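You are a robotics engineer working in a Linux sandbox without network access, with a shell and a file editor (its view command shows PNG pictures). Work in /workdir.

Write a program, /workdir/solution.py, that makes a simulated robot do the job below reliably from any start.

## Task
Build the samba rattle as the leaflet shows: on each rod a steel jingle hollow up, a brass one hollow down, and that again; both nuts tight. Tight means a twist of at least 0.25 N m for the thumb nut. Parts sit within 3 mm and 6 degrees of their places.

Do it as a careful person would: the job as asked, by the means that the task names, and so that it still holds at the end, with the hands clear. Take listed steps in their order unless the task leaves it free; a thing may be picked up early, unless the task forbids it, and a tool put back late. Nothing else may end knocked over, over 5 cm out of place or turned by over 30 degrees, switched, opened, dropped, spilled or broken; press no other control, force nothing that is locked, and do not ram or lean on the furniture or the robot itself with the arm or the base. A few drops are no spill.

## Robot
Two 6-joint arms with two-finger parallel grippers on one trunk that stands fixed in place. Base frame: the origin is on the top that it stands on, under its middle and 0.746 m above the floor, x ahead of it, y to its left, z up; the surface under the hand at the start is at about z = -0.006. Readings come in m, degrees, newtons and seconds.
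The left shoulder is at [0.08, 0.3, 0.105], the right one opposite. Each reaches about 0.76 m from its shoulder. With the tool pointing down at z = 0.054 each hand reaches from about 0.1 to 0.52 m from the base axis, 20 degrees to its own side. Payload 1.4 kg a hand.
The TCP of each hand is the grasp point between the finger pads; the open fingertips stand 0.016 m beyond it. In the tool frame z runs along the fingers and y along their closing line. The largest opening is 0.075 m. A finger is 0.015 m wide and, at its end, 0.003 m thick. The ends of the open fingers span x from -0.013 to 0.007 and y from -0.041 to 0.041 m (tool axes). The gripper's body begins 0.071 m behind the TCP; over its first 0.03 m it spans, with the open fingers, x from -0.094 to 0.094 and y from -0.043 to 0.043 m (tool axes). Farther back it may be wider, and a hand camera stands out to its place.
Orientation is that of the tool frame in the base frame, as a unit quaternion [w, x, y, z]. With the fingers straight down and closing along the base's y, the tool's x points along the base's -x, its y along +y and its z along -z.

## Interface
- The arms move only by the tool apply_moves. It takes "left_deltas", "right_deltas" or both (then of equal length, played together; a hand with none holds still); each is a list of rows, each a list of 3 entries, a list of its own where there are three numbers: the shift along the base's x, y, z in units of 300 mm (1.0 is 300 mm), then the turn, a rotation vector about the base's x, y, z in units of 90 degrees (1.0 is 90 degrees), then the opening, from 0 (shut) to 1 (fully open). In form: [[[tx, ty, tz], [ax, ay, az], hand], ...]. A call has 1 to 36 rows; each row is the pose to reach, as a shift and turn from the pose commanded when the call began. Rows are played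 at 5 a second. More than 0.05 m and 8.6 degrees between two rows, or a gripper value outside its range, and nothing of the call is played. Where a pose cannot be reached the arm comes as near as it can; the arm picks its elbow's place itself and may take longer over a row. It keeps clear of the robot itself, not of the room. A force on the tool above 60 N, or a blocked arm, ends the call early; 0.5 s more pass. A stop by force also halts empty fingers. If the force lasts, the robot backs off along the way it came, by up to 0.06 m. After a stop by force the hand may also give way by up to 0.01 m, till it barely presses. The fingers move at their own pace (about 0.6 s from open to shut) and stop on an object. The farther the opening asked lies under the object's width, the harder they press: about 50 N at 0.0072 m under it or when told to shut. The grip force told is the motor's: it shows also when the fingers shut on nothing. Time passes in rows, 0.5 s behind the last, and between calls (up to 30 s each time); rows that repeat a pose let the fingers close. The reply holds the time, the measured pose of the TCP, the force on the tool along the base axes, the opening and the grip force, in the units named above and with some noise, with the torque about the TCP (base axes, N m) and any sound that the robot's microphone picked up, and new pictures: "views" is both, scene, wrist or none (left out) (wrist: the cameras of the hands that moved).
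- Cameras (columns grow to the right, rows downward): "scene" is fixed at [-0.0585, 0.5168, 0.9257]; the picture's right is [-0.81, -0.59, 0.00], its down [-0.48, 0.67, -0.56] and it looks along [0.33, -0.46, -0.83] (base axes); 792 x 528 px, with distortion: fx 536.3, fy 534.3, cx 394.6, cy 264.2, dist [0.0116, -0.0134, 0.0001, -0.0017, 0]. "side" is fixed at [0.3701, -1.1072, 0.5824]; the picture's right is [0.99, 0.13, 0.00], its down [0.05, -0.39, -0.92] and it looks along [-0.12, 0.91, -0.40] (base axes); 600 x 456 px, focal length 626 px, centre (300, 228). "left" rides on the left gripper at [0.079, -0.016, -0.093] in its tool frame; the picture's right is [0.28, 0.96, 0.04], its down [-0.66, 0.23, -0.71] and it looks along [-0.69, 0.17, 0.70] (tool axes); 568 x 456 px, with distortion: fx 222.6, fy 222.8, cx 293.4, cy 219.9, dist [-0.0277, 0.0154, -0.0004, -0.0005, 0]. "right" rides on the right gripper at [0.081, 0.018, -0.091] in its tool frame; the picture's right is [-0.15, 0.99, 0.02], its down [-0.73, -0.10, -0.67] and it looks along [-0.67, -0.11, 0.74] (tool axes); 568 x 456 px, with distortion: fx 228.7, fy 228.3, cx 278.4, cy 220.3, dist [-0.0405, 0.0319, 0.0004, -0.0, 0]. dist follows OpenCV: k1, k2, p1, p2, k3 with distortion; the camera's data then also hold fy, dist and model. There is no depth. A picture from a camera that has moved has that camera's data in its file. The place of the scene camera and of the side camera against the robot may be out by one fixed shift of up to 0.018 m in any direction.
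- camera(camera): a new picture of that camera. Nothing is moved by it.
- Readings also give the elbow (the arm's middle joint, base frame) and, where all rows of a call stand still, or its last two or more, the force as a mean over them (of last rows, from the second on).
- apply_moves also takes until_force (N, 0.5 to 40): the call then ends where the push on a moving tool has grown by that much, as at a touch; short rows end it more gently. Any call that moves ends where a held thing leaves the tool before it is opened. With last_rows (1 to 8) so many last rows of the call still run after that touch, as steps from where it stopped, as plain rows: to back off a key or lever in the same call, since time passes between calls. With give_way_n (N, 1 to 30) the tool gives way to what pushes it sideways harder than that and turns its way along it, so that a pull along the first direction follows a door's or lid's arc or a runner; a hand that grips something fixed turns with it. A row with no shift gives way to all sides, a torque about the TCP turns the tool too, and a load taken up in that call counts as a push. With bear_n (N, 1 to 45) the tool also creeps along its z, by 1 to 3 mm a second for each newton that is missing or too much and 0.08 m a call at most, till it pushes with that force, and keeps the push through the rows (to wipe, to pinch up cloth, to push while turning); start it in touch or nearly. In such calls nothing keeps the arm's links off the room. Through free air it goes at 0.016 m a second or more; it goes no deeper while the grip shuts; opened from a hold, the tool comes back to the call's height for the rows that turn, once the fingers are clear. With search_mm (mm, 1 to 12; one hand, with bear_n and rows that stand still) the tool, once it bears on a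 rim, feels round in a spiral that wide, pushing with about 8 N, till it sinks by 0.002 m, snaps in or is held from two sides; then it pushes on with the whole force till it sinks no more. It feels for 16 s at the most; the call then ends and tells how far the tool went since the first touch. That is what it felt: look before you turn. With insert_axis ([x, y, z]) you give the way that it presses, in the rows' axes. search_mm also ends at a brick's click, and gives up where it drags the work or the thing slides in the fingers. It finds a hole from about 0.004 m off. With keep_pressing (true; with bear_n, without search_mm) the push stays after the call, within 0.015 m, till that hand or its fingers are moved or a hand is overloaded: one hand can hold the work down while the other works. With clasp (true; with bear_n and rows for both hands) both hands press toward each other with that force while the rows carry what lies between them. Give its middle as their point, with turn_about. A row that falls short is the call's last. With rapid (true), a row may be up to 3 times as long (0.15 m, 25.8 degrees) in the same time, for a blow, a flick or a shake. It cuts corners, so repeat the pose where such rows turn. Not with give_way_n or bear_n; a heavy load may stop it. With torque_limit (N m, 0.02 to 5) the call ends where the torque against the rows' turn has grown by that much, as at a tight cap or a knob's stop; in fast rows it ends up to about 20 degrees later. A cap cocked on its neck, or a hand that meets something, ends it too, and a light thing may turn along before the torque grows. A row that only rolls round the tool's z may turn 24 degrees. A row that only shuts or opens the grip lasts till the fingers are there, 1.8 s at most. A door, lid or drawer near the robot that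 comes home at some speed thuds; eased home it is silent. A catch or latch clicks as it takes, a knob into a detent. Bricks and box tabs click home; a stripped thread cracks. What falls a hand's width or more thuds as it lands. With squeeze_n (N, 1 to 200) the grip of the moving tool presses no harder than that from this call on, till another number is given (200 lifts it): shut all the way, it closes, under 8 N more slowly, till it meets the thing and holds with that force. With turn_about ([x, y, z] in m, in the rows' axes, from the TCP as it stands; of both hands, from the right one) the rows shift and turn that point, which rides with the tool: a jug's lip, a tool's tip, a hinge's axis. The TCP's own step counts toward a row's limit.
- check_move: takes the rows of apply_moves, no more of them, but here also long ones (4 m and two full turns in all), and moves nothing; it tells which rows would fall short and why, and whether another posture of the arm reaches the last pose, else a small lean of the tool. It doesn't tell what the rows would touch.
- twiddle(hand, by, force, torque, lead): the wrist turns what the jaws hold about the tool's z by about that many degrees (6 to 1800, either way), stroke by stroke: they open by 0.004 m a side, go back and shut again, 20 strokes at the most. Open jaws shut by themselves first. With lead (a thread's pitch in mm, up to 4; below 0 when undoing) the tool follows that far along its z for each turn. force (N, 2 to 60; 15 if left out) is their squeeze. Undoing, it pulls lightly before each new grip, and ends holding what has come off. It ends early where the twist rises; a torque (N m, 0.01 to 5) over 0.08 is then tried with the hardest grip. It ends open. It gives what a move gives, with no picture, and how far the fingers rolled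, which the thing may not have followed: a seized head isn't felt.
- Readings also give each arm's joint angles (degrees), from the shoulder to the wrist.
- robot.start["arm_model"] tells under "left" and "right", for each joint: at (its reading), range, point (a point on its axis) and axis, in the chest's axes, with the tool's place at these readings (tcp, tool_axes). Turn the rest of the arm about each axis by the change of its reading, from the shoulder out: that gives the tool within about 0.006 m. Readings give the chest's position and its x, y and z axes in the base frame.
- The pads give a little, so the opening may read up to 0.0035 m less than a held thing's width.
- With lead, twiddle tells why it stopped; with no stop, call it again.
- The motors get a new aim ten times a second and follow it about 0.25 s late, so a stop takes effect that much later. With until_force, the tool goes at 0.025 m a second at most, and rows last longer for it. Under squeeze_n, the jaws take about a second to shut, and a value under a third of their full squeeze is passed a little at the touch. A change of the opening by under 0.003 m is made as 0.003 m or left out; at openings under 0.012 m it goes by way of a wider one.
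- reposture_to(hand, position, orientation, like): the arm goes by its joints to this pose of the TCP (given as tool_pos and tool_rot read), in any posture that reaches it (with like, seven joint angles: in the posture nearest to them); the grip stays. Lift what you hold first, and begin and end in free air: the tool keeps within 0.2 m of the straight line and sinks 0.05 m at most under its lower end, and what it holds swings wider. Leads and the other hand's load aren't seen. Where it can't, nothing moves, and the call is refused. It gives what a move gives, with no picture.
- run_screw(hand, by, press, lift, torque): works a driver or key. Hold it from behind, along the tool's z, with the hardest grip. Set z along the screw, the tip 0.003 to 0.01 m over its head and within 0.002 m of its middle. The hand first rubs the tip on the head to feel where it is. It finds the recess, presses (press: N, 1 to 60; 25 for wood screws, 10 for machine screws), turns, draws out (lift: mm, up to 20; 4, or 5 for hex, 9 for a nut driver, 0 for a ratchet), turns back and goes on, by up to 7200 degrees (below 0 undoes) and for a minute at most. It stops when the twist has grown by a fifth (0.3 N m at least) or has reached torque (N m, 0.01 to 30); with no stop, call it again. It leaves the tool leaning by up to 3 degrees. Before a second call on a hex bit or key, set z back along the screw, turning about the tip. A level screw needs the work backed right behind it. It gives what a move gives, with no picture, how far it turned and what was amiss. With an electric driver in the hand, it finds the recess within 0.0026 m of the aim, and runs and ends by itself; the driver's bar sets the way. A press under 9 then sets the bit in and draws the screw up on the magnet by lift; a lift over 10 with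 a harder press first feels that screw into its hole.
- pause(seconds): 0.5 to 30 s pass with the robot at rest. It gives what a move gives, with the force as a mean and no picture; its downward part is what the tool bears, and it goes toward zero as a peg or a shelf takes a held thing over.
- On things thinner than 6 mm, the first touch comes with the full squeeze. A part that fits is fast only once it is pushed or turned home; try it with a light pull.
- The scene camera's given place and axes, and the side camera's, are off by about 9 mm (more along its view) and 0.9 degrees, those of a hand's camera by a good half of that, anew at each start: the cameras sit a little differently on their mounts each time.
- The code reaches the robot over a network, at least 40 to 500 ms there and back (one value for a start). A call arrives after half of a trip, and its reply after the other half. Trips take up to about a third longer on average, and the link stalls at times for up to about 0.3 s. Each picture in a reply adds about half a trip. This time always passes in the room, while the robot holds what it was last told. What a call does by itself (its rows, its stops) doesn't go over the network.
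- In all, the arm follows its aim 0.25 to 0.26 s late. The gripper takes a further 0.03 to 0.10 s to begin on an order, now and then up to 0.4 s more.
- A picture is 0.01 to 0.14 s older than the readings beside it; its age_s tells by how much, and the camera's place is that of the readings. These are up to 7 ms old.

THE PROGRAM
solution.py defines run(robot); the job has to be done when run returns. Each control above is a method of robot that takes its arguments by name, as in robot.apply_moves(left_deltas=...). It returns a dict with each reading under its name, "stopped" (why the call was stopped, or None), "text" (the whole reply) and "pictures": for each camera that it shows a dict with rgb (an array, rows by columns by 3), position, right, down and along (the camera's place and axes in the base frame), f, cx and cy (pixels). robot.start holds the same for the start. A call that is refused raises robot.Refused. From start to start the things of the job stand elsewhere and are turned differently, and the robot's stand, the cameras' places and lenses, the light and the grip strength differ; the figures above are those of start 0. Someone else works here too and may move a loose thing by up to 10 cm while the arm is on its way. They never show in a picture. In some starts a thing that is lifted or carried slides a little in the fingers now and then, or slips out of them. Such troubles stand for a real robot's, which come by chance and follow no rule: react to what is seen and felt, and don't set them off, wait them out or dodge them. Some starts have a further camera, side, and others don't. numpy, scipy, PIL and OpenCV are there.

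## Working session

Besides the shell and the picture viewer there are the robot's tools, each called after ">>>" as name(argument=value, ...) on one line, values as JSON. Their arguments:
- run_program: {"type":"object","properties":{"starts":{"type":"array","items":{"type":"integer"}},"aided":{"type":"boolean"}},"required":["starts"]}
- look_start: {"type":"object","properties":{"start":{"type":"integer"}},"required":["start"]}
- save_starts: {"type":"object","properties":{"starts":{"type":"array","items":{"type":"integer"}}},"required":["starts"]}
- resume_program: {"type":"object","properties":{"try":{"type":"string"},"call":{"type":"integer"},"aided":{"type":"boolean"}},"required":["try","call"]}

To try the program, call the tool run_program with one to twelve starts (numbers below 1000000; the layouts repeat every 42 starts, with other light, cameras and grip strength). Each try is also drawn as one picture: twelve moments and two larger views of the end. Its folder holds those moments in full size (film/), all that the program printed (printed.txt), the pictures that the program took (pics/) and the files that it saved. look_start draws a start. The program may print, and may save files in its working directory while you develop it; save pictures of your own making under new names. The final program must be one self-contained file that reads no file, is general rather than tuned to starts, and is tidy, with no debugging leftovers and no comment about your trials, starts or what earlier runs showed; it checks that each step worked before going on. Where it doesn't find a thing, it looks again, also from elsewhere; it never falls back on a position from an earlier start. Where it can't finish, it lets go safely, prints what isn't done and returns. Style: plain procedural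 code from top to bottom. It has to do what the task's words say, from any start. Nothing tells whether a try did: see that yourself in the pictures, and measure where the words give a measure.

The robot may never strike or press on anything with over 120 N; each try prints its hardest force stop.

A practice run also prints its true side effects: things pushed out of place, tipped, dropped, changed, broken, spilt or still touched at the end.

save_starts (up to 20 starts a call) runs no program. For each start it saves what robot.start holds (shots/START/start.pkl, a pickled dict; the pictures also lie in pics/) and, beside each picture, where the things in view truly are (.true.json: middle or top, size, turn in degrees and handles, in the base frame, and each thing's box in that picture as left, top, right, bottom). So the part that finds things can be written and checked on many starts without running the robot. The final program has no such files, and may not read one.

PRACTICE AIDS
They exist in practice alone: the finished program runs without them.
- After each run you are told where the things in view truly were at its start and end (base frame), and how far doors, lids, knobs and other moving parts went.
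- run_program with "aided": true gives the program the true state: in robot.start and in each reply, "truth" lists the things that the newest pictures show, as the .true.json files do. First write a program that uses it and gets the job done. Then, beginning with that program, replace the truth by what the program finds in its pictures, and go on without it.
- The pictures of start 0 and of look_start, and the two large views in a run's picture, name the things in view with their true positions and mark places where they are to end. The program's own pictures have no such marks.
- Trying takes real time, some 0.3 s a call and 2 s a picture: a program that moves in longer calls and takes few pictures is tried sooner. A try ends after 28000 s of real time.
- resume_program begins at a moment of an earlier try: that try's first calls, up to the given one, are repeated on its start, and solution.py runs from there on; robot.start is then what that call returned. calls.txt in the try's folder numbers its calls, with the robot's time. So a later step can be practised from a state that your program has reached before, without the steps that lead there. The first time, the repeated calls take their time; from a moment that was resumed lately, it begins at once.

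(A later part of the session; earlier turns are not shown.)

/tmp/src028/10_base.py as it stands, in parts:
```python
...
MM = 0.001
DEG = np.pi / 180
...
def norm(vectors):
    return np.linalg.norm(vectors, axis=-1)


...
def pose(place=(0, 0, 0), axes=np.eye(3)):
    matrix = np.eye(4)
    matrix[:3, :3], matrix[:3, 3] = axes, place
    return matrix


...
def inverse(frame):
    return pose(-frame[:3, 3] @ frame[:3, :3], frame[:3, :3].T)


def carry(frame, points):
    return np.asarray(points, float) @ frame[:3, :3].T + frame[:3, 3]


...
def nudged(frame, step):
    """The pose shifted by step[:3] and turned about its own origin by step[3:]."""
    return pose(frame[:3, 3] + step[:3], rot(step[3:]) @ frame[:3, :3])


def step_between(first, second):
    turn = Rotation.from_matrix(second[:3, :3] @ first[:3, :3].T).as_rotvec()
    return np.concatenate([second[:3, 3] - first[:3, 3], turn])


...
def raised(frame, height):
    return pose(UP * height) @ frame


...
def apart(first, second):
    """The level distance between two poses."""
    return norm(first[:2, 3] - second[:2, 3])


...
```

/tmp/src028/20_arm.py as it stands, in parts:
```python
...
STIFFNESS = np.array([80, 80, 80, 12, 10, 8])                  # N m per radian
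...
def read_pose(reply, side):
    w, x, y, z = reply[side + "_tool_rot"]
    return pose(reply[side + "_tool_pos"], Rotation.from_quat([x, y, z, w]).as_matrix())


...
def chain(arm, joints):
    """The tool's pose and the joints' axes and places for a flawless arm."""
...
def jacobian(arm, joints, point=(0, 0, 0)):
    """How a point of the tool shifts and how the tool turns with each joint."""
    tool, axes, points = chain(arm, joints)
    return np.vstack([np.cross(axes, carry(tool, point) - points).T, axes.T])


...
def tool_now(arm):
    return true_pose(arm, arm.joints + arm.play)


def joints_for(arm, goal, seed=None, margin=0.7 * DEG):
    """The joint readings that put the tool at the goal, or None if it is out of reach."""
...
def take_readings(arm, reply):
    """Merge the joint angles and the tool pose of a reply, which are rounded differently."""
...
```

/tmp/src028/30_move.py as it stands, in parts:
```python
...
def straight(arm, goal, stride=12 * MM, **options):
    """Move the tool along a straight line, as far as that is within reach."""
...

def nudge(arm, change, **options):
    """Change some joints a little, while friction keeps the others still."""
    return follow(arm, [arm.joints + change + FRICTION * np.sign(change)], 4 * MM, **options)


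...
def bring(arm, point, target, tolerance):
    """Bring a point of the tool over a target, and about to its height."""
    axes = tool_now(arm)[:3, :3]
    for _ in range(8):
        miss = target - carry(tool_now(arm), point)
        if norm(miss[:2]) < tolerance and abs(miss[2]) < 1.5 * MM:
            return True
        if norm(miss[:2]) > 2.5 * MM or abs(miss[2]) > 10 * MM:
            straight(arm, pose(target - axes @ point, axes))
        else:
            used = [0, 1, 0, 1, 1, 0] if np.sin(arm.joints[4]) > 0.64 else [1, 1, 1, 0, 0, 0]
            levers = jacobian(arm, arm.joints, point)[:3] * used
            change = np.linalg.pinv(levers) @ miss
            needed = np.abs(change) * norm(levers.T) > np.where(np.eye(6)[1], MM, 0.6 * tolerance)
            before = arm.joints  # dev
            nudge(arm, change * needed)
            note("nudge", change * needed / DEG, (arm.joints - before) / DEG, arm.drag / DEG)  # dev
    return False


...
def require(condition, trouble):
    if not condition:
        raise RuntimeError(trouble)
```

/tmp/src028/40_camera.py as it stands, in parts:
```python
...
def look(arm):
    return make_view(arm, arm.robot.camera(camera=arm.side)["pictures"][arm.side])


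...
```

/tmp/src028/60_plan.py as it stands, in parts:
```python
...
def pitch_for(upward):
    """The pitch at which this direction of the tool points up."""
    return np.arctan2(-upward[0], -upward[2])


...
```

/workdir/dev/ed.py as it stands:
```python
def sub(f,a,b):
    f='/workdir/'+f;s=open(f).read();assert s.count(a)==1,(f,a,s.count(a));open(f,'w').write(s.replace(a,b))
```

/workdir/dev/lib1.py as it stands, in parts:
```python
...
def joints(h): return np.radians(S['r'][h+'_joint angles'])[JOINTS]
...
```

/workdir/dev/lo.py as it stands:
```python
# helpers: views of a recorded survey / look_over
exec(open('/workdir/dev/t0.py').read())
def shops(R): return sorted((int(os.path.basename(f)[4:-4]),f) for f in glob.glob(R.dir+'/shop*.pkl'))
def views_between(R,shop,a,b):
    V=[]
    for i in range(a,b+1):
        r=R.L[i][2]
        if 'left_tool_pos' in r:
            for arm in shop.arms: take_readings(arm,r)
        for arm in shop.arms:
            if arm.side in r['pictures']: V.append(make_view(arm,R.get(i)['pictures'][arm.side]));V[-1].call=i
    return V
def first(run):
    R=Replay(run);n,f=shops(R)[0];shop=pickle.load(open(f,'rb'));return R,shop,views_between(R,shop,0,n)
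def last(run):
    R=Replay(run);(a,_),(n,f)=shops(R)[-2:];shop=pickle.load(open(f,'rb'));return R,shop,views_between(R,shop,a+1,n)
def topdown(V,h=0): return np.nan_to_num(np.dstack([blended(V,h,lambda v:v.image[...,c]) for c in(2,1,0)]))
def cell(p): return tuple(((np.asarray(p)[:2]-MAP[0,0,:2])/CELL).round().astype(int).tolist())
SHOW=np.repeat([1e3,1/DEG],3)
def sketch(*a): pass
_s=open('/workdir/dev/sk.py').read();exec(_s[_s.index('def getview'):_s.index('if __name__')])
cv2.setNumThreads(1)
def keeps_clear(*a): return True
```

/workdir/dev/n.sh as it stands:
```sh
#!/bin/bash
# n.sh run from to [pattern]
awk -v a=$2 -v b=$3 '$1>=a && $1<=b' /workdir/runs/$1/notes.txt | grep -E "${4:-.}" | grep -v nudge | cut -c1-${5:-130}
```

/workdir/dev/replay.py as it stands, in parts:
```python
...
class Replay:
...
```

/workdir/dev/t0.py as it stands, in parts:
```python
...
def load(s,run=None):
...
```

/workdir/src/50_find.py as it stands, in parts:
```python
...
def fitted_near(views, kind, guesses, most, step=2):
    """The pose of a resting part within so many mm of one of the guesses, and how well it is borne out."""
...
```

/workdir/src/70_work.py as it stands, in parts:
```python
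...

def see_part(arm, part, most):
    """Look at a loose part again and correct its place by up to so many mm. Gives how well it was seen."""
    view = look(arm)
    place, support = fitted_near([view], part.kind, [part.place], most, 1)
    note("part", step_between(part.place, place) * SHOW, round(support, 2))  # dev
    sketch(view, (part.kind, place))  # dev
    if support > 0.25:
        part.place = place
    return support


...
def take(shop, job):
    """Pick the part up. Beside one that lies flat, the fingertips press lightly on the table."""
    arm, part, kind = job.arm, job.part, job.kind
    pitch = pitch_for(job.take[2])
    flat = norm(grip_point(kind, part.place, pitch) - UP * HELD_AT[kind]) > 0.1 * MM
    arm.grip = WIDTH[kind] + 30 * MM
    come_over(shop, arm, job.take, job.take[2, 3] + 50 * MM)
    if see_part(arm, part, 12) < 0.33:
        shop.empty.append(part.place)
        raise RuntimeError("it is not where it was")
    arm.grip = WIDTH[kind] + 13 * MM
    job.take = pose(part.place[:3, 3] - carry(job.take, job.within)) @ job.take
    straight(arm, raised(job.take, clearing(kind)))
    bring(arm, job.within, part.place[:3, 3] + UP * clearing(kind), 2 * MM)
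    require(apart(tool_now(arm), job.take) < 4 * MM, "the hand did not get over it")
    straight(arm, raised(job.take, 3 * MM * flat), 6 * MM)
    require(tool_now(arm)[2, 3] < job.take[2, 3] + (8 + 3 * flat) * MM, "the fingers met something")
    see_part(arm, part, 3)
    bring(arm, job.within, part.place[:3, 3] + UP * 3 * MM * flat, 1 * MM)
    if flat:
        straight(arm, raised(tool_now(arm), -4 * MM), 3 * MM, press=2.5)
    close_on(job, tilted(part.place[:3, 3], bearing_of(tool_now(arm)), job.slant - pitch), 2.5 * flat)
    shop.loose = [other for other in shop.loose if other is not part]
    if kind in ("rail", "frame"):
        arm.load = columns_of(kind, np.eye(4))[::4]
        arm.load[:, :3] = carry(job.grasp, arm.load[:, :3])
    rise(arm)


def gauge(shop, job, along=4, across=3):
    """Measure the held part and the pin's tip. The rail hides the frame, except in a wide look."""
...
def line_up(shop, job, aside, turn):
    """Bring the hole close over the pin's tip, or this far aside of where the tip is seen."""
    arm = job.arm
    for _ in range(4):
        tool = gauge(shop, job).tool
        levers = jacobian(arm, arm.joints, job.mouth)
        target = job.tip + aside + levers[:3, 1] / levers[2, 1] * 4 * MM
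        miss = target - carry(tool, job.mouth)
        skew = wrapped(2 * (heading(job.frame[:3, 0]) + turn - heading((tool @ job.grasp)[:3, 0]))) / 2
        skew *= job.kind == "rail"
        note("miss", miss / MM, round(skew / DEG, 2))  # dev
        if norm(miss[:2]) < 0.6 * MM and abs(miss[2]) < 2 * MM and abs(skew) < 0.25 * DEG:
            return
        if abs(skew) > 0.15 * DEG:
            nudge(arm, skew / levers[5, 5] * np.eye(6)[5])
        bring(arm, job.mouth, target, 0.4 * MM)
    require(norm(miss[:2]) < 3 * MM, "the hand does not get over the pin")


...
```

```bash
cd /workdir && cat src/60_plan.py
```

```text
# ---------------------------------------------------------------- room for the hands

CARRY_HEIGHT = 150 * MM

# The hand as balls: x, y, z and radius. A finger's y is measured outward from its pad.
FINGER_BALLS = MM * np.array([[5, 1.5, 13, 3], [-3, 1.5, 13, 3], [4, 2, 3, 4], [-12, 2, 3, 4], [3, 3, -9, 5],
                              [-20, 3, -9, 5], [1, 6, -22, 7], [-28, 6, -22, 7], [0, 10, -40, 10], [-20, 10, -40, 10],
                              [-42, 10, -42, 10], [0, 16, -60, 11], [-48, 16, -58, 11]])
BODY_BALLS = MM * np.array([[x, y, -78, 14] for x in (-78, -42, -8) for y in (-42, -14, 14, 42)]
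                           + [[-44, 0, -120, 36], [15, 0, -115, 12], [45, 0, -115, 12], [88, 0, -103, 26]])
WRIST_BALLS = MM * np.array([[-100, 0, -190, 36]])
GUARD_BALLS = MM * np.array([[-10, 0, -55, 82], [78, -17, -99, 57], [-29, 0, -170, 107]])    # kept off the own arm

# The robot's mast and foot plates as upright columns: x, y, top and radius.
ROBOT_COLUMNS = MM * np.array([[0, 0, 60, 48], [0, 0, 1000, 28]] + [
    [x, side * y, 20, 12] for x in (36, 60, 84) for y in range(212, 389, 22) for side in (1, -1)])


def hand_balls(arm, joints, opening):
    fingers = [(FINGER_BALLS + [0, opening / 2, 0, 0]) * [1, side, 1, 1] for side in (1, -1)]
    balls, tool = np.vstack(fingers + [BODY_BALLS, arm.load]), true_pose(arm, joints)
    wrist = tool @ inverse(chain(arm, joints)[0]) @ chain(arm, joints * [1, 1, 1, 1, 1, 0])[0]
    centres = np.vstack([carry(tool, balls[:, :3]), carry(wrist, WRIST_BALLS[:, :3])])
    return centres, np.r_[balls[:, 3], WRIST_BALLS[:, 3]]


def columns_of(kind, place):
    """A thing as upright columns."""
    if kind == "frame":
        local = [(x, 0, 18, 19) for x in range(-168, 169, 14)]
        local += [(x, 0, 74, 2) for x in RODS] + [(x, 0, 89, 3) for x in POSTS]
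    elif kind == "rail":
        local = [(x, 0, 5, 17) for x in range(-112, 113, 14)]
    elif kind == "sleeve":
        local = [(0, z, 8, 9) for z in (-15, 0, 15)]
    else:
        local = [{"nut": (0, 0, 10, 13), "peg": (0, 0, 0, 6)}.get(kind, (0, 0, 3, 22))]
    x, z, top, radius = MM * np.array(local).T
    return np.c_[carry(place, np.c_[x, 0 * x, z]) + top[:, None] * UP, radius]


def obstacles(shop, arm, without=None):
    """The columns that an arm has to keep off: the parts, the robot's stands and the other arm."""
    things = [("frame", shop.frame)] * (without is None or without.kind != "frame")
    things += [("peg", place) for place in shop.pegs]
    things += [(part.kind, part.place) for part in shop.loose if part is not without]
    things += [(part.kind, shop.frame @ part.place) for part in shop.built if part is not without]
    centres, radii = hand_balls(arm.other, arm.other.rest, 0)
    links = chain(arm.other, arm.other.rest)[2]
    links = np.vstack([links, np.linspace(links[1], links[2], 5), np.linspace(links[2], links[3], 5)])
    return np.vstack([columns_of(*thing) for thing in things] + [
        ROBOT_COLUMNS, np.c_[centres, radii], np.c_[links + UP * 55 * MM, np.full(len(links), 55 * MM)]])


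def lack(room, wanted):
    return max(0, 1 - room / wanted)


def strain(arm, joints):
    """How near the arm is to being stretched out, or the hand to its own arm; over 1 it is hard to steer."""
    tool, _, (base, shoulder, elbow, *_) = chain(arm, joints)
    centres = carry(tool, GUARD_BALLS[:, :3] * [1, arm.mirror, 1])
    room = min((norm(centres - np.linspace(end, shoulder, 20)[:, None]) - GUARD_BALLS[:, 3]).min() - extra
               for end, extra in ((base * [1, 1, 0], 9 * MM), (elbow, 0)))
    return lack(joints[2] - 26 * DEG, 20 * DEG) ** 2 + 1.5 * lack(room, 25 * MM) ** 2 + 5 * lack(room, 5 * MM)


def keeps_clear(arm, tool, opening):
    """Whether the robot lets a hand come this near itself, and a little nearer. It goes by the present opening."""
    if apart(tool, pose(arm.points[0])) > 0.185 and apart(tool, pose()) > 0.21:
        return True
    if abs(arm.opening - opening) > 6 * MM and not holding(arm):
        set_grip(arm, opening)
    path = np.linspace(arm.aim, joints_for(arm, tool) + 1.2 * DEG * np.eye(6)[2], 9)[1:]
    return "last pose" not in arm.robot.check_move(**{arm.side + "_deltas": rows_for(arm, path)})["text"]


def crowding(shop, columns, arm, joints, opening):
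    """How badly the hand at these joint angles crowds things, walls and leaflet; over 1 it may touch."""
    centres, radii = hand_balls(arm, joints, opening)
    beside = norm(centres[:, None, :2] - columns[:, :2]) - columns[:, 3]
    over = centres[:, 2:] - columns[:, 2]
    gaps = np.hypot(beside.clip(0), over.clip(0)) + np.maximum(beside, over).clip(None, 0)
    things = (gaps.min(axis=1) - radii).min()
    ground = (centres[:, 2] - 1.5 * radii).min() + 5 * MM
    boards = np.hypot(read_map(shop.bare, centres[None])[0].clip(0), (centres[:, 2] - 12 * MM).clip(0)) - radii
    walls = (read_map(shop.table, centres[None])[0] - radii + 0.1 * centres[:, 2]).min()
    return (2 * lack(things, 9 * MM) ** 2 + lack(ground, 2 * MM) + lack(boards[radii > 9 * MM].min(), 12 * MM) ** 2
            + lack(walls, 25 * MM))


def carry_height(tool):
    """A hand that is pitched far over hangs lower than its fingers."""
    return CARRY_HEIGHT + 1.4 * MM * max(0, 135 - lean(tool) / DEG)


def overhead(arm, tool, height):
    """Joint angles at a height over a tool pose, with the hand tipped or moved outward as far as that takes."""
    high = at_height(tool, max(height, tool[2, 3]))
    outward = unit((high[:3, 3] - arm.points[0]) * [1, 1, 0])
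    for shift, pitch in product(np.arange(0, 130, 15) * MM, np.arange(0, 45, 4) * DEG):
        goal = nudged(high, np.r_[outward * shift, np.cross(outward, UP) * pitch])
        joints = joints_for(arm, goal, margin=1.5 * DEG)
        if joints is not None and strain(arm, joints) < 0.8 and keeps_clear(arm, goal, arm.grip):
            return joints
    return None


def travel(shop, arm, goal):
    """Go to these joint angles well above the table, by the way that has the most room."""
    columns, start = obstacles(shop, arm), arm.joints
    ways = [[goal], [np.r_[start[0], goal[1:]], goal], [np.r_[goal[0], start[1:]], goal],
            [np.r_[start[0], FOLDED[1:5], start[5]], np.r_[goal[0], FOLDED[1:5], goal[5]], goal]]
    costs = [0.1 * len(way) + max(crowding(shop, columns, arm, joints, arm.grip) + max(0.8, strain(arm, joints))
                                  + max(0, CARRY_HEIGHT - 10 * MM - true_pose(arm, joints)[2, 3]) / (10 * MM)
                                  for joints in filled_in(arm, way, 40 * MM)) for way in ways]
    way = ways[np.argmin(costs)]
    if min(costs) > 1.6: note("TRAVEL", np.array(costs))  # dev
    follow(arm, way[:-1] + [goal + lead(goal - start)])
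    correct_aim(arm)


def rise(arm, straight_up=25 * MM):
    """Lift the hand out from among the things, to the height at which it travels."""
    top = carry_height(tool_now(arm))
    if tool_now(arm)[2, 3] < top - 10 * MM:
        straight(arm, raised(tool_now(arm), straight_up))
        path = [overhead(arm, tool_now(arm), height) for height in (90 * MM, 120 * MM, top)]
        follow(arm, [joints + lead(joints - arm.joints) for joints in path if joints is not None] or [arm.joints])


def park(shop, arm):
    if np.abs(arm.rest - arm.joints).max() > 3 * DEG:
        rise(arm)
        travel(shop, arm, arm.rest)


def come_over(shop, arm, tool, height):
    """Bring the hand to this height over a tool pose."""
    path = [overhead(arm, tool, max(height, level)) for level in (carry_height(tool), 110 * MM, 0)]
    require(all(joints is not None for joints in path), "the hand cannot get there")
    park(shop, arm.other)
    rise(arm)
    travel(shop, arm, path[0])
    require(alike(tool_now(arm), true_pose(arm, path[0]), 25 * MM, 8 * DEG), "the hand did not get there")
    if height < CARRY_HEIGHT:
        follow(arm, [joints + lead(joints - arm.joints) for joints in path[1:]], 14 * MM)


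# ---------------------------------------------------------------- planning

WIDTH = {"steel": 43.5 * MM, "brass": 43.5 * MM, "sleeve": 17.5 * MM, "rail": 32 * MM, "nut": 25 * MM, "frame": 36 * MM}
HELD_AT = {"steel": 7 * MM, "brass": 7 * MM, "sleeve": 6 * MM, "rail": 8 * MM, "nut": 10 * MM, "frame": 20 * MM}
MOUTH = {"steel": -5 * MM, "brass": 3.5 * MM, "sleeve": -22.5 * MM, "rail": -5 * MM, "nut": -10 * MM}  # of its hole
PIN_TOP = {"steel": 72.8 * MM, "brass": 72.8 * MM, "sleeve": 87.5 * MM, "rail": 87.5 * MM, "nut": 89.3 * MM}
DEPTH = {"steel": 26 * MM, "brass": 26 * MM, "sleeve": 36 * MM, "rail": 25.5 * MM, "nut": 10 * MM}  # when let go
PITCHES = np.array(sorted(range(-66, 49, 6), key=abs)) * DEG
PAD = np.array([point for point in corners(range(-18, 8), [0], np.arange(0, 16, 0.5))
                if point[2] - 1.1 * point[0] < 20.5 * MM])


def hand_pose(point, within, bearing, pitch):
    """The tool with a point of its own at a point of the room, facing the bearing and reaching out by the pitch."""
    return tilted(point, bearing, np.pi - pitch) @ pose(-within)


def pitch_for(upward):
    """The pitch at which this direction of the tool points up."""
    return np.arctan2(-upward[0], -upward[2])


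def clearing(kind):
    """How far the open fingers must rise to be clear above a part."""
    return 38 * MM if kind in ("sleeve", "frame") else 25 * MM


def floor_under(kind, place):
    """The height of the table or board beside a part."""
    return underside(kind, place) * (underside(kind, place) < 11 * MM)


def grip_point(kind, place, pitch):
    """Where a part is held between the pads: as deep as usual, or as deep as the surface under it allows."""
    down, room = np.array([np.sin(pitch), 0, np.cos(pitch)]), place[2, 3] - floor_under(kind, place)
    lowest, usual = (PAD @ down).max(), UP * HELD_AT[kind]
    return usual if lowest - usual @ down < room else PAD[np.abs(lowest - PAD @ down - room) < 0.6 * MM].mean(axis=0)


def stances(arm, kind, place, slant):
    """The costs, bearings and pitches of a hand on a part. The slant is its pitch once the part is upright."""
    ahead, toward, angle = heading(place[:3, 3] - arm.points[0]), heading(place[:3, 2]), lean(place)
    if kind in ("rail", "frame"):
        ways = [(heading(place[:3, 0]) + half, slant) for half in (0, np.pi)]
    elif np.sin(angle) < 0.18:
        ways = [(ahead + turn * DEG, wrapped(slant - np.pi * (angle > 1))) for turn in range(-105, 106, 15)]
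    else:
        ways = [(toward + half, wrapped(slant - angle * np.cos(half) + end))
                for half in (0, np.pi) for end in ((0, np.pi) if kind == "sleeve" else [0])]
    easy = (42 if place[2, 3] - floor_under(kind, place) > 3 * MM else 18) * DEG
    return sorted((0.25 * wrapped(bearing - ahead) ** 2 + (pitch / easy) ** 2, bearing, pitch)
                  for bearing, pitch in ways if -68 * DEG < pitch < 50 * DEG)


def stance_cost(shop, columns, arm, tool, opening, lift):
    """What speaks against a tool pose, and against rising straight up from it."""
    cost = sum(other is arm and alike(tool, failed, 40 * MM, 25 * DEG) for other, failed in shop.failed)
    for height in (lift, 0):
        joints = joints_for(arm, raised(tool, height), margin=3 * DEG)
        if joints is None:
            return np.inf
        cost += crowding(shop, columns, arm, joints, opening) + strain(arm, joints)
    return cost


def blindness(shop, columns, arm, tool):
    """What speaks against the view from a tool pose: things before the fingertips, or the frame behind them."""
    sight = np.linspace(tool[:3, 3], (raised(tool, 50 * MM) @ arm.mount)[:3, 3], 12)[1:, None] - columns[:, :3]
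    hidden = np.any((norm(sight[..., :2]) < columns[:, 3]) & (sight[..., 2] < 10 * MM) & (columns[:, 3] > 7 * MM))
    over_an_end = 30 * MM < apart(shop.frame, tool) < 120 * MM and tool[2, 3] > 40 * MM
    facing_it = np.cos(heading(shop.frame[:3, 3] - tool[:3, 3]) - bearing_of(tool))
    return 1.5 * hidden + over_an_end * max(0, facing_it) ** 4


def best_stance(shop, job, place, lift, limit, within=None):
    """The cost and the tool pose of the best way under a limit to hold a job's part at a place."""
    arm, opening = job.arm, WIDTH[job.kind] + 13 * MM
    best, columns = (limit, None), obstacles(shop, arm, without=job.part)
    for cost, bearing, pitch in stances(arm, job.kind, place, job.slant):
        if cost < best[0] and norm(place[:3, 3] - arm.points[0]) < 0.72:
            tool = hand_pose(place[:3, 3], grip_point(job.kind, place, pitch) if within is None else within,
                             bearing, pitch)
            cost += stance_cost(shop, columns, arm, tool, opening, lift) + blindness(shop, columns, arm, tool)
            if cost < best[0] and all(keeps_clear(arm, raised(tool, height), opening) for height in (lift, 0)):
                best = cost, tool
    return best


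def plan_move(shop, part, target, lift, slants=PITCHES, off_middle=0):
    """The arm and the two tool poses with which to take a part and to leave it at the target, if one is given."""
    gripped = part.place @ pose([off_middle, 0, 0])
    best = SimpleNamespace(cost=40, arm=None)
    for slant, arm in product(slants, shop.arms):
        job = SimpleNamespace(arm=arm, kind=part.kind, part=part, slant=slant, target=target, lift=lift)
        spare = best.cost - (0 if target is None else min(stances(arm, job.kind, target, slant) + [(np.inf,)])[0])
        job.cost, job.take = best_stance(shop, job, gripped, clearing(part.kind), spare)
        if job.take is not None:
            job.within = carry(inverse(job.take), part.place[:3, 3])
            job.dbg = round(slant / DEG), round(pitch_for(job.take[2]) / DEG), round(float(job.cost), 2)  # dev
            if target is not None:
                leaving, job.leave = best_stance(shop, job, target, lift, best.cost - job.cost + 0.01, job.within)
                job.cost += leaving
            best = min(best, job, key=lambda plan: plan.cost)
    return best


def on_pin(shop, kind, x):
    """The pose in which a part is let go on the pin at x."""
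    return shop.frame @ pose([x * MM, 0, PIN_TOP[kind] - DEPTH[kind] - MOUTH[kind]])


def plan_fitting(shop, part, x):
    """The move that puts a part on the pin at x."""
    slants = PITCHES[(PITCHES > -25 * DEG) | (part.kind != "rail")]
    job = plan_move(shop, part, on_pin(shop, part.kind, x), DEPTH[part.kind] + 12 * MM, slants)
    job.x = x
    return job


def in_turn(shop, kind):
    """The loose parts of a kind, the farthest from the frame first."""
    return sorted((part for part in shop.loose if part.kind == kind), key=lambda part: -apart(part.place, shop.frame))


def next_job(shop, kind, pins):
    """Share the loose parts of a kind out among the pins, and give the easiest of these moves, if any."""
    jobs = [[plan_fitting(shop, part, x) for x in pins] for part in in_turn(shop, kind)[:len(pins)]]
    costs = np.array([[job.cost for job in row] for row in jobs]).reshape(-1, len(pins))
    shared = [jobs[row][column] for row, column in zip(*linear_sum_assignment(costs))]
    return min((job for job in shared if job.arm), key=lambda job: job.cost, default=None)


def awkwardness(shop, kind, place, shifts=0):
    """How hard it is for both arms to reach a part, or for each to reach its end of the frame; 1 is the limit."""
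    leftward = place[:3, 0] * np.sign(place[1, 0]) * 0.13 * (kind == "frame")
    reaches = [norm((place[:3, 3] + shifts + arm.mirror * leftward - arm.points[0])[..., :2]) for arm in shop.arms]
    return np.abs(np.array(reaches) - 0.36).max(axis=0) / 0.2


def free_places(shop, part):
    """Poses in which a part can be laid on the bare table, the roomiest and handiest first."""
    turns = [(turn, 0) for turn in (range(45, 136, 15) if part.kind in ("frame", "rail") else [0])]
    turns += [(90, 90), (-90, 90)] * bool(part.kind not in JINGLES and np.sin(lean(part.place)) > 0.7)
    grid, rated = MAP[::5, ::5].reshape(-1, 3), []
    for turn, tilt in turns:
        way = tilted(np.zeros(3), turn * DEG, tilt * DEG)
        way = raised(way, -underside(part.kind, way))
        columns = columns_of(part.kind, way)
        room, walls = [(read_map(cells, grid[:, None] + columns[:, :3]) - columns[:, 3]).min(axis=1)
                       for cells in (shop.bare, shop.table)]
        worth = (np.minimum(room, 35 * MM) + 0.3 * np.minimum(walls, 0.13) - 0.1 * (tilt > 0) + (room > 4 * MM)
                 - 0.06 * awkwardness(shop, part.kind, way, grid) ** 2)
        for _ in range(5):
            best = worth.argmax()
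            rated.append((worth[best], pose(grid[best]) @ way))
            worth[norm(grid - grid[best]) < 80 * MM] = 0
    return [place for worth, place in sorted(rated, key=lambda rating: -rating[0]) if worth > 0.5]
```

```bash
cd /workdir && cat > dev/aims.py <<'E'
exec(open('/workdir/dev/lo.py').read())
def aims(run):
    R=Replay(run);n,f=shops(R)[0];shop=pickle.load(open(f,'rb'))
    cmd={a.side:read_pose(R.L[0][2],a.side) for a in shop.arms};out=[]
    for i,(name,kw,r) in enumerate(R.L):
        if name!='apply_moves' or 'refused' in r: continue
        for arm in shop.arms:
            take_readings(arm,r)
            rows=kw.get(arm.side+'_deltas')
            if rows:
                cmd[arm.side]=nudged(cmd[arm.side],np.r_[np.array(rows[-1][0])*0.3,np.array(rows[-1][1])*np.pi/2])
                q=arm.joints.copy()
                for _ in range(6): q=q+np.linalg.lstsq(jacobian(arm,q),step_between(chain(arm,q)[0],cmd[arm.side]),rcond=1e-3)[0]
                out.append((i,arm.side,len(rows),q,arm.joints.copy(),r))
        if r['stopped'] or 'out of reach' in r['text']:
            for arm in shop.arms: cmd[arm.side]=chain(arm,arm.joints)[0]
    return R,shop,out
if __name__=='__main__':
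    R,shop,out=aims(sys.argv[1])
    for i,s,n,q,j,r in out:
        if int(sys.argv[2])<=i<=int(sys.argv[3]):
            arm=shop.arms[s=='right']
            tau=jacobian(arm,j).T@np.r_[r[s+'_ft_force'],r[s+'_torque']]
            print(i,s[0],n,'%.1f'%r['time'],(q/DEG)[1:4],(q-j)/DEG,(tau/STIFFNESS/DEG)[1:4],'STOP' if r['stopped'] or 'out of reach' in r['text'] else '')
E
python3 dev/aims.py 028_start153 278 300; echo; python3 dev/aims.py 028_start156 440 458
```

```text
278 r 5 424.2 [49.   56.2  47.68] [ 0.06  0.28  1.18 -0.73  0.11  0.21] [-0.35 -0.35 -1.37] 
279 r 4 425.6 [49.45 54.28 48.91] [ 0.08  0.53 -0.53  0.31  0.06 -0.01] [0.69 1.03 5.16] 
280 r 6 427.4 [51.54 40.78 60.86] [-0.15  0.55 -0.31  0.46 -0.24 -0.15] [0.77 1.07 6.  ] 
281 r 4 428.9 [42.27 45.5  56.68] [-0.1  -0.22 -0.5   0.28 -0.13  0.19] [-0.32 -0.81 -5.48] 
283 r 13 434.7 [11.78 76.05 71.75] [-0.53 -0.33 -0.4   1.09 -0.23 -0.61] [-0.47 -0.87 -3.71] 
284 r 13 437.9 [-16.31 104.15  85.7 ] [ 0.47 -0.01 -0.17  0.41 -0.26  0.15] [ 0.09 -0.24 -2.29] 
285 l 14 441.4 [14.61 73.62 65.17] [-0.1   0.5  -0.54 -0.48 -0.3  -0.43] [0.51 1.18 6.01] 
286 l 14 444.9 [43.71 45.81 45.56] [ 0.09  2.56 -3.72  0.88 -0.25 -0.35] [0.51 0.71 3.72] 
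287 l 8 447.1 [52.76 44.93 46.89] [ 0.14 -1.96  0.8  -0.81  0.34  0.18] [-0.42 -1.   -6.6 ] 
289 l 3 448.5 [56.68 39.2  50.8 ] [-0.37  1.09 -0.3   0.91 -0.47 -0.5 ] [0.12 0.73 5.95] 
290 l 4 450.0 [52.61 49.8  43.37] [-0.22 -1.32  0.29 -0.23 -0.15 -0.21] [-0.51 -1.11 -6.75] 
291 l 4 451.4 [51.29 48.67 43.02] [-0.16 -1.58  0.07 -0.49 -0.05 -0.15] [ 0.2  -0.19 -2.21] 
292 l 9 453.8 [56.16 46.05 44.88] [-0.19  0.89  0.59 -0.2  -0.38  0.1 ] [-0.17 -0.04  0.37] 
293 l 4 455.2 [55.58 45.7  44.98] [-0.09  0.23  0.48 -0.51 -0.07 -0.03] [0.23 0.56 3.71] 
294 l 6 457.1 [60.49 26.35 60.05] [-0.18 -0.13  1.47 -0.32 -0.1  -0.15] [0.16 0.16 0.91] 
295 l 4 458.6 [49.13 35.42 53.24] [-0.04 -2.47  3.   -1.9   0.17  0.14] [0.73 0.59 2.25] 
296 l 4 460.0 [55.58 21.46 61.4 ] [ 0.1   0.52 -0.3   0.84 -0.32 -0.28] [0.32 0.47 3.6 ] 
297 l 4 461.4 [44.01 44.57 45.53] [-0.03 -2.31  1.89 -1.33  0.36  0.2 ] [-0.59 -1.25 -8.13] 
298 l 11 464.4 [20.17 68.08 66.09] [-0.18 -0.8   0.09  0.68  0.47  0.35] [-0.59 -1.21 -6.18] 
299 l 11 467.2 [-1.54 89.54 84.71] [-0.16 -0.74  0.52  0.39  0.56  0.45] [-0.16 -0.44 -1.8 ] 
300 l 2 468.2 [-0.87 88.87 84.96] [-0.02 -0.14 -0.22  0.55  0.2   0.16] [-0.12 -0.2  -0.51] 

441 l 5 488.7 [16.98 96.88 62.83] [-0.08  0.25 -0.23  0.34 -0.06 -0.03] [0.03 0.35 1.97] 
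443 l 6 491.0 [ 18.03 100.32  58.79] [-0.13  0.03  0.5  -0.05 -0.09  0.06] [-0.47 -0.29  0.56] 
444 l 4 492.4 [17.8  99.53 59.19] [ 0.12 -0.18 -0.28  0.29 -0.05 -0.03] [0.08 0.17 0.72] 
445 l 6 494.3 [15.58 90.67 69.53] [ 0.02 -1.21 -0.9   0.74 -0.13 -0.14] [ 0.58  0.49 -0.13] 
446 l 4 495.7 [16.88 79.42 80.64] [-0.08  0.3  -0.99  1.12 -0.22 -0.24] [0.1  0.36 1.57] 
448 l 16 501.0 [49.12 33.25 60.99] [-0.25  1.22 -2.16  1.27 -0.69 -0.42] [ 1.33  1.77 10.48] 
449 l 8 503.2 [50.47 47.93 50.71] [-0.16 -1.57  0.2  -0.39 -0.52 -0.12] [ -0.75  -1.63 -10.19] 
451 l 3 504.8 [47.14 54.95 44.04] [-0.01 -1.27  0.02 -0.07 -0.    0.15] [0.22 0.19 0.68] 
452 l 9 507.2 [48.75 60.04 38.63] [-0.2   0.09  1.14 -0.54 -0.75 -0.27] [-0.54 -0.37 -0.74] 
453 l 4 508.7 [48.17 59.46 39.06] [-0.1  -0.43  0.46 -0.12 -0.36 -0.06] [-0.13 -0.12 -0.4 ] 
454 l 7 510.7 [49.   48.22 49.98] [-0.01  0.77 -1.01  1.08 -0.2   0.02] [0.72 1.18 6.61] 
455 l 5 512.4 [46.49 37.35 58.21] [ 0.   -1.73 -0.16 -0.01 -0.05 -0.  ] [-0.1  -0.45 -3.67] 
456 l 12 515.5 [-1.48 88.2  85.85] [ 0.42 -0.17 -0.32  0.94 -0.67  0.43] [-0.13 -0.48 -1.97] 
457 l 2 516.5 [-0.75 87.66 85.51] [ 0.19  0.49 -0.91  0.67 -0.32  0.07] [ 0.08 -0.09 -1.05] 
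```

```bash
cd /workdir && cat > dev/t_stretch.py <<'E'
exec(open('/workdir/dev/aims.py').read().split("if __name__")[0])
rows=[]
for d in sorted(glob.glob('/workdir/runs/02[78]_start*')):
    run=os.path.basename(d)
    if not os.path.exists(d+'/log.pkl'): continue
    R,shop,out=aims(run)
    if run.endswith('153'): print(R.L[288][0],[k for k in R.L[288][2]][:8])
    prev={}
    for i,s,n,q,j,r in out:
        if s in prev and not (r['stopped'] or 'out of reach' in r['text']):
            pq,pj=prev[s]
            rows.append(np.r_[int(run[-3:]),i,n,q,j,pq,pj,r[s+'_grip_force']])
        prev[s]=q,j
np.save('/tmp/stretch.npy',np.array(rows))
E
python3 dev/t_stretch.py; python3 - <<'E'
import numpy as np
np.set_printoptions(precision=2,suppress=True,linewidth=200)
A=np.load('/tmp/stretch.npy');D=180/np.pi
q,j,pq,pj=[A[:,3+6*k:9+6*k]*D for k in range(4)]
lag=q-j
for lo,hi in((20,35),(35,45),(45,55),(55,65),(65,80),(80,100),(100,140)):
    m=(j[:,2]>lo)&(j[:,2]<=hi)
    print(lo,hi,m.sum(),'med',np.median(lag[m,1:4],axis=0),'p90abs',np.percentile(np.abs(lag[m,1:4]),90,axis=0),'p99',np.percentile(np.abs(lag[m,1:4]),99,axis=0))
E
```

```text
camera ['stopped', 'text', 'taken', 'pictures', 'sketch']
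20 35 133 med [ 0.22 -0.12  0.09] p90abs [1.84 2.95 1.89] p99 [2.82 4.38 2.69]
35 45 966 med [ 0.1  -0.16  0.08] p90abs [1.42 1.61 1.13] p99 [2.24 3.15 2.27]
45 55 2334 med [ 0.08 -0.15  0.12] p90abs [1.39 1.32 1.1 ] p99 [2.15 2.42 2.23]
55 65 1739 med [ 0.27 -0.19  0.23] p90abs [1.54 1.22 1.28] p99 [2.34 2.44 2.41]
65 80 1952 med [ 0.24 -0.08  0.08] p90abs [1.14 1.16 0.91] p99 [2.04 1.98 2.04]
80 100 4856 med [ 0.08 -0.03  0.02] p90abs [1.   1.01 0.72] p99 [1.9  2.13 1.83]
100 140 6410 med [ 0.01  0.08 -0.03] p90abs [0.96 1.05 0.91] p99 [1.78 2.01 2.29]
```

```bash
cd /workdir && sed -n '/^def make_view/,/^def pixels/p' src/40_camera.py | head -60; python3 - <<'E'
exec(open('/workdir/dev/aims.py').read().split("if __name__")[0])
for run in('028_start153','028_start156'):
    R,shop,out=aims(run);rows=[]
    for i,s,n,q,j,r in out:
        if i+1<len(R.L) and R.L[i+1][0]=='camera' and s in R.L[i+1][2]['pictures']:
            p=R.L[i+1][2]['pictures'][s];p0=R.L[0][2]['pictures'][s]
            m=carry(inverse(read_pose(R.L[0][2],s)),p0['position'])
            d=(np.array(p['position'])-carry(read_pose(r,s),m))/MM
            rows.append((i,j[2]/DEG,norm(d)))
            if i in(287,449): print(i,d)
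    rows=np.array(rows);m=rows[:,1]<55
    print(np.percentile(rows[m,2],[50,90,99]),np.percentile(rows[~m,2],[50,90,99]))
E
```

```text
def make_view(arm, picture):
    view = SimpleNamespace(
        arm=arm, joints=arm.joints + arm.play, opening=arm.opening, likeness={},
        image=picture["rgb"].astype(np.float32) * arm.balance,
        lens=np.array([[picture["f"], 0, picture["cx"]], [0, picture.get("fy", picture["f"]), picture["cy"]],
                       [0, 0, 1]]),
        distortion=np.array(picture.get("dist", np.zeros(5)), float))
    place_view(view)
    view.mask = hand_mask(view)
    return view


def look(arm):
    return make_view(arm, arm.robot.camera(camera=arm.side)["pictures"][arm.side])


def beads(view, line):
    """Points along a line of corners, a few pixels apart, with their pixels and the normals there."""
    lengths = norm(np.diff(unit(line - view.camera[:3, 3]), axis=0)) * view.lens[0, 0]
    at = np.interp(np.arange(1, lengths.sum(), 3), np.r_[0, np.cumsum(lengths)], np.arange(len(line)))
    way = np.diff(line, axis=0)[at.astype(int)]
    points = line[at.astype(int)] + way * (at % 1)[:, None]
    places = pixels(view, points)
    along = unit(pixels(view, points + 0.1 * MM * unit(way)) - places)
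    return points, places, along[:, ::-1] * [1, -1]


def edge_offsets(image, places, normals, reach):
    """How far along each normal the nearest clear edge lies, and how strong it is.

    In an image of one channel, only edges that fall along the normal count.
    """
    steps = np.arange(-reach - 1, reach + 1.01, 0.5)
    line = places[:, None] + steps[:, None] * normals[:, None]
    aside = normals[:, None, ::-1] * [0.8, -0.8]
    profile = sum(sample(image, line + k * aside, cv2.INTER_CUBIC) for k in (-1, 0, 1)) / 3
    slope = (profile[:, :-3] + profile[:, 1:-2] - profile[:, 2:-1] - profile[:, 3:]) / 2
    slope = norm(slope) if slope.ndim == 3 else slope
    steps = steps[2:-3] + 0.25
    before, here, after = slope[:, :-2], slope[:, 1:-1], slope[:, 2:]
    peaks = here * (here >= before) * (here >= after)
    best = np.arange(len(places)), np.argmax(peaks * np.exp(-0.5 * (steps / reach) ** 2), axis=1)
    bend = np.minimum(before[best] - 2 * here[best] + after[best], -1e-9)
    return steps[best[1]] + 0.25 * np.clip((before[best] - after[best]) / bend, -1, 1), peaks[best]


def edge_slopes(view, points, normals, about):
    """How far outline points move along their normals as their body shifts, and turns about a point."""
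    places = pixels(view, points)
    slopes = np.stack([((pixels(view, points + 1e-6 * axis) - places) * normals).sum(axis=1) / 1e-6
                       for axis in np.eye(3)], axis=1)
    return np.hstack([slopes, np.cross(points - about, slopes)])


def edge_weights(offsets, reach):
    return 2 / np.hypot(1, offsets / (0.2 * reach))


def best_step(terms, straying, spread):
    """The least-squares step for rows of weighted slopes and misses, with a pull back to the expected."""
287 [-0.34 -0.15  0.08]
[0.48 0.72 0.93] [0.36 0.58 0.83]
449 [ 0.23 -0.42  0.1 ]
[0.33 0.57 0.65] [0.38 0.61 0.8 ]
```

```bash
cd /workdir && python3 - <<'E'
exec(open('dev/ed.py').read())
sub('src/70_work.py','''def see_part(arm, part, most):
    """Look at a loose part again and correct its place by up to so many mm. Gives how well it was seen."""
    view = look(arm)
    place, support = fitted_near([view], part.kind, [part.place], most, 1)
''','''def see_part(arm, part, most, lengthwise=0):
    """Look at a loose part again and correct its place by up to so many mm. Gives how well it was seen."""
    view = look(arm)
    guesses = [part.place @ pose([x * MM, 0, 0]) for x in range(-lengthwise, lengthwise + 1, 2 * most)]
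    place, support = max((fitted_near([view], part.kind, [guess], most, 1) for guess in guesses), key=lambda fit: fit[1])
''')
sub('src/70_work.py','''    arm, part, kind = job.arm, job.part, job.kind
    pitch = pitch_for(job.take[2])
''','''    arm, part, kind = job.arm, job.part, job.kind
    pitch, planned = pitch_for(job.take[2]), part.place
''')
sub('src/70_work.py','''    if see_part(arm, part, 12) < 0.33:
        shop.empty.append(part.place)
''','''    if see_part(arm, part, 12, 96 * (kind in ("rail", "frame"))) < 0.33 or apart(part.place, planned) > 22 * MM:
        shop.empty.append(planned)
''')
sub('src/70_work.py','''    straight(arm, raised(job.take, 3 * MM * flat), 6 * MM)
    require(tool_now(arm)[2, 3] < job.take[2, 3] + (8 + 3 * flat) * MM, "the fingers met something")
''','''    require(descend(arm, raised(job.take, 3 * MM * flat)), "the fingers met something")
''')
sub('src/70_work.py','''    for _ in range(4):
        tool = gauge(shop, job).tool
        levers = jacobian(arm, arm.joints, job.mouth)
        target = job.tip + aside + levers[:3, 1] / levers[2, 1] * 4 * MM
''','''    for gap in (4, 4, 5, 7, 8):    # wider as it goes on, in case the part rests on the tip
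        tool = gauge(shop, job).tool
        levers = jacobian(arm, arm.joints, job.mouth)
        target = job.tip + aside + levers[:3, 1] / levers[2, 1] * gap * MM
''')
sub('src/30_move.py','''def nudge(arm, change, **options):''','''def descend(arm, goal):
    """Go slowly down to a pose, and again if the arm stays short of it. False if something is in the way."""
    for _ in range(3):
        straight(arm, goal, 6 * MM)
        if tool_now(arm)[2, 3] < goal[2, 3] + 8 * MM:
            return True
    return False


def nudge(arm, change, **options):''')
sub('src/30_move.py','''        if norm(miss[:2]) > 2.5 * MM or abs(miss[2]) > 10 * MM:
            straight(arm, pose(target - axes @ point, axes))
        else:
            used = [0, 1, 0, 1, 1, 0] if np.sin(arm.joints[4]) > 0.64 else [1, 1, 1, 0, 0, 0]
            levers = jacobian(arm, arm.joints, point)[:3] * used
            change = np.linalg.pinv(levers) @ miss
''','''        goal = pose(target - axes @ point, axes)
        if (norm(miss[:2]) > 2.5 * MM or abs(miss[2]) > 10 * MM) and joints_for(arm, goal, arm.joints, 0) is not None:
            straight(arm, goal)
        else:
            by_wrist = np.sin(arm.joints[4]) > 0.64 and arm.joints[3] < arm.limits[3, 1] - 1.5 * DEG
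            levers = jacobian(arm, arm.joints, point)[:3] * ([0, 1, 0, 1, 1, 0] if by_wrist else [1, 1, 1, 0, 0, 0])
            change = np.linalg.pinv(levers) @ miss
            change *= min(1, 3 * DEG / np.abs(change).max())
''')
E
grep -n "shop.empty" src/*.py; dev/n.sh 028_start156 280 290 . 200 | head; python3 dev/aims.py 028_start156 280 292
```

```text
src/50_find.py:98:                doubts = [apart(place, other) < 12 * MM for other in shop.empty + [part.place for part in shop.loose]]
src/70_work.py:104:        shop.empty.append(planned)
282 part [-0.08  0.19  1.09 -0.14 -0.27 -0.04] 0.9
285 !! apply_moves None ["row 6 (row 6: the arm would meet the robot's body; short by 0.006 m and 0.0 degrees)"]
286 part [-0.75  0.05 -1.24  0.47  0.19  0.45] 0.91
287 !! apply_moves None ["row 2 (row 2: the arm would meet the robot's body; short by 0.006 m and 1.0 degrees)"]
288 !! apply_moves None ["row 2 (row 2: the arm would meet the robot's body; short by 0.005 m and 1.0 degrees)"]
289 !! apply_moves None ["row 2 (row 2: the arm would meet the robot's body; short by 0.006 m and 1.0 degrees)"]
290 !! apply_moves None ["row 1 (row 1: the arm would meet the robot's body; short by 0.003 m and 0.0 degrees)"]
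280 l 16 287.1 [39.86 43.38 80.36] [ 0.04  1.16 -1.32  0.58 -0.5  -0.35] [0.6  0.91 4.98] 
281 l 8 289.4 [47.34 49.93 75.21] [ 0.03 -1.44  0.33 -0.21  0.38  0.13] [-0.8  -1.12 -5.65] 
283 l 3 290.9 [44.19 56.83 69.33] [ 0.06 -1.47  1.03 -0.88 -0.23 -0.17] [-0.31 -0.89 -5.57] 
284 l 4 292.4 [45.72 56.25 69.76] [ 0.04  0.03 -0.47  0.33 -0.4  -0.01] [0.35 0.29 0.76] 
285 l 7 294.4 [45.97 62.35 63.64] [ 0.15  0.29  0.84 -1.01  0.31  0.12] [0.21 0.45 2.35] STOP
287 l 3 295.7 [46.27 61.53 63.82] [-0.01  0.62  0.01 -0.81 -0.95  0.01] [-0.17 -0.22 -0.93] STOP
288 l 3 296.8 [46.25 61.54 63.81] [-0.    0.59  0.02 -0.82 -0.94  0.01] [-0.14 -0.16 -0.54] STOP
289 l 3 297.8 [46.25 61.54 63.81] [-0.    0.59  0.02 -0.82 -0.94  0.01] [-0.3  -0.3  -0.98] STOP
290 l 3 298.7 [46.25 61.54 63.81] [-0.    0.59  0.02 -0.82 -0.94  0.01] [-0.18 -0.09  0.14] STOP
291 l 3 299.8 [46.25 61.54 63.81] [-0.    0.59  0.02 -0.82 -0.94  0.01] [-0.2  -0.07  0.36] STOP
292 l 3 300.8 [46.25 61.54 63.81] [-0.    0.59  0.02 -0.82 -0.94  0.01] [-0.22 -0.18 -0.47] STOP
```

```bash
cd /workdir && dev/n.sh 028_start157 330 560 "PLAN|sunk|TROUBLE|gripped|on pin" 120 | head -40
```

```text
357 sunk [ 1.85 -0.41  2.51] [-2.5, -2.9, -0.9]
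370 sunk [-2.78  0.01 -3.05] [-1.8, -2.1, 3.7]
385 sunk [ 2.18 -1.41 -3.4 ] [-0.5, -0.3, 2.1]
409 sunk [1.12 0.11 0.21] [-0.6, -0.8, 1.2]
434 sunk [ 1.1  -0.08  1.45] [0.0, 0.2, 1.2]
447 sunk [-4.08  0.43 -3.77] [-1.4, -3.5, 2.8]
455 sunk [ 1.09 -0.74  4.62] [-1.3, -2.5, -1.0]
466 sunk [0.74 0.76 4.72] [-1.1, -1.6, -0.1]
481 sunk [-3.08 -0.62 -4.05] [-0.9, -0.7, 2.7]
496 sunk [ 0.77  1.01 -0.18] [0.2, -1.0, 0.1]
508 sunk [ 2.99 -0.29 -3.22] [-1.5, -2.3, 1.6]
524 sunk [-2.21 -0.13 -3.48] [-1.8, -2.5, 2.1]
525 TROUBLE it did not go on
```

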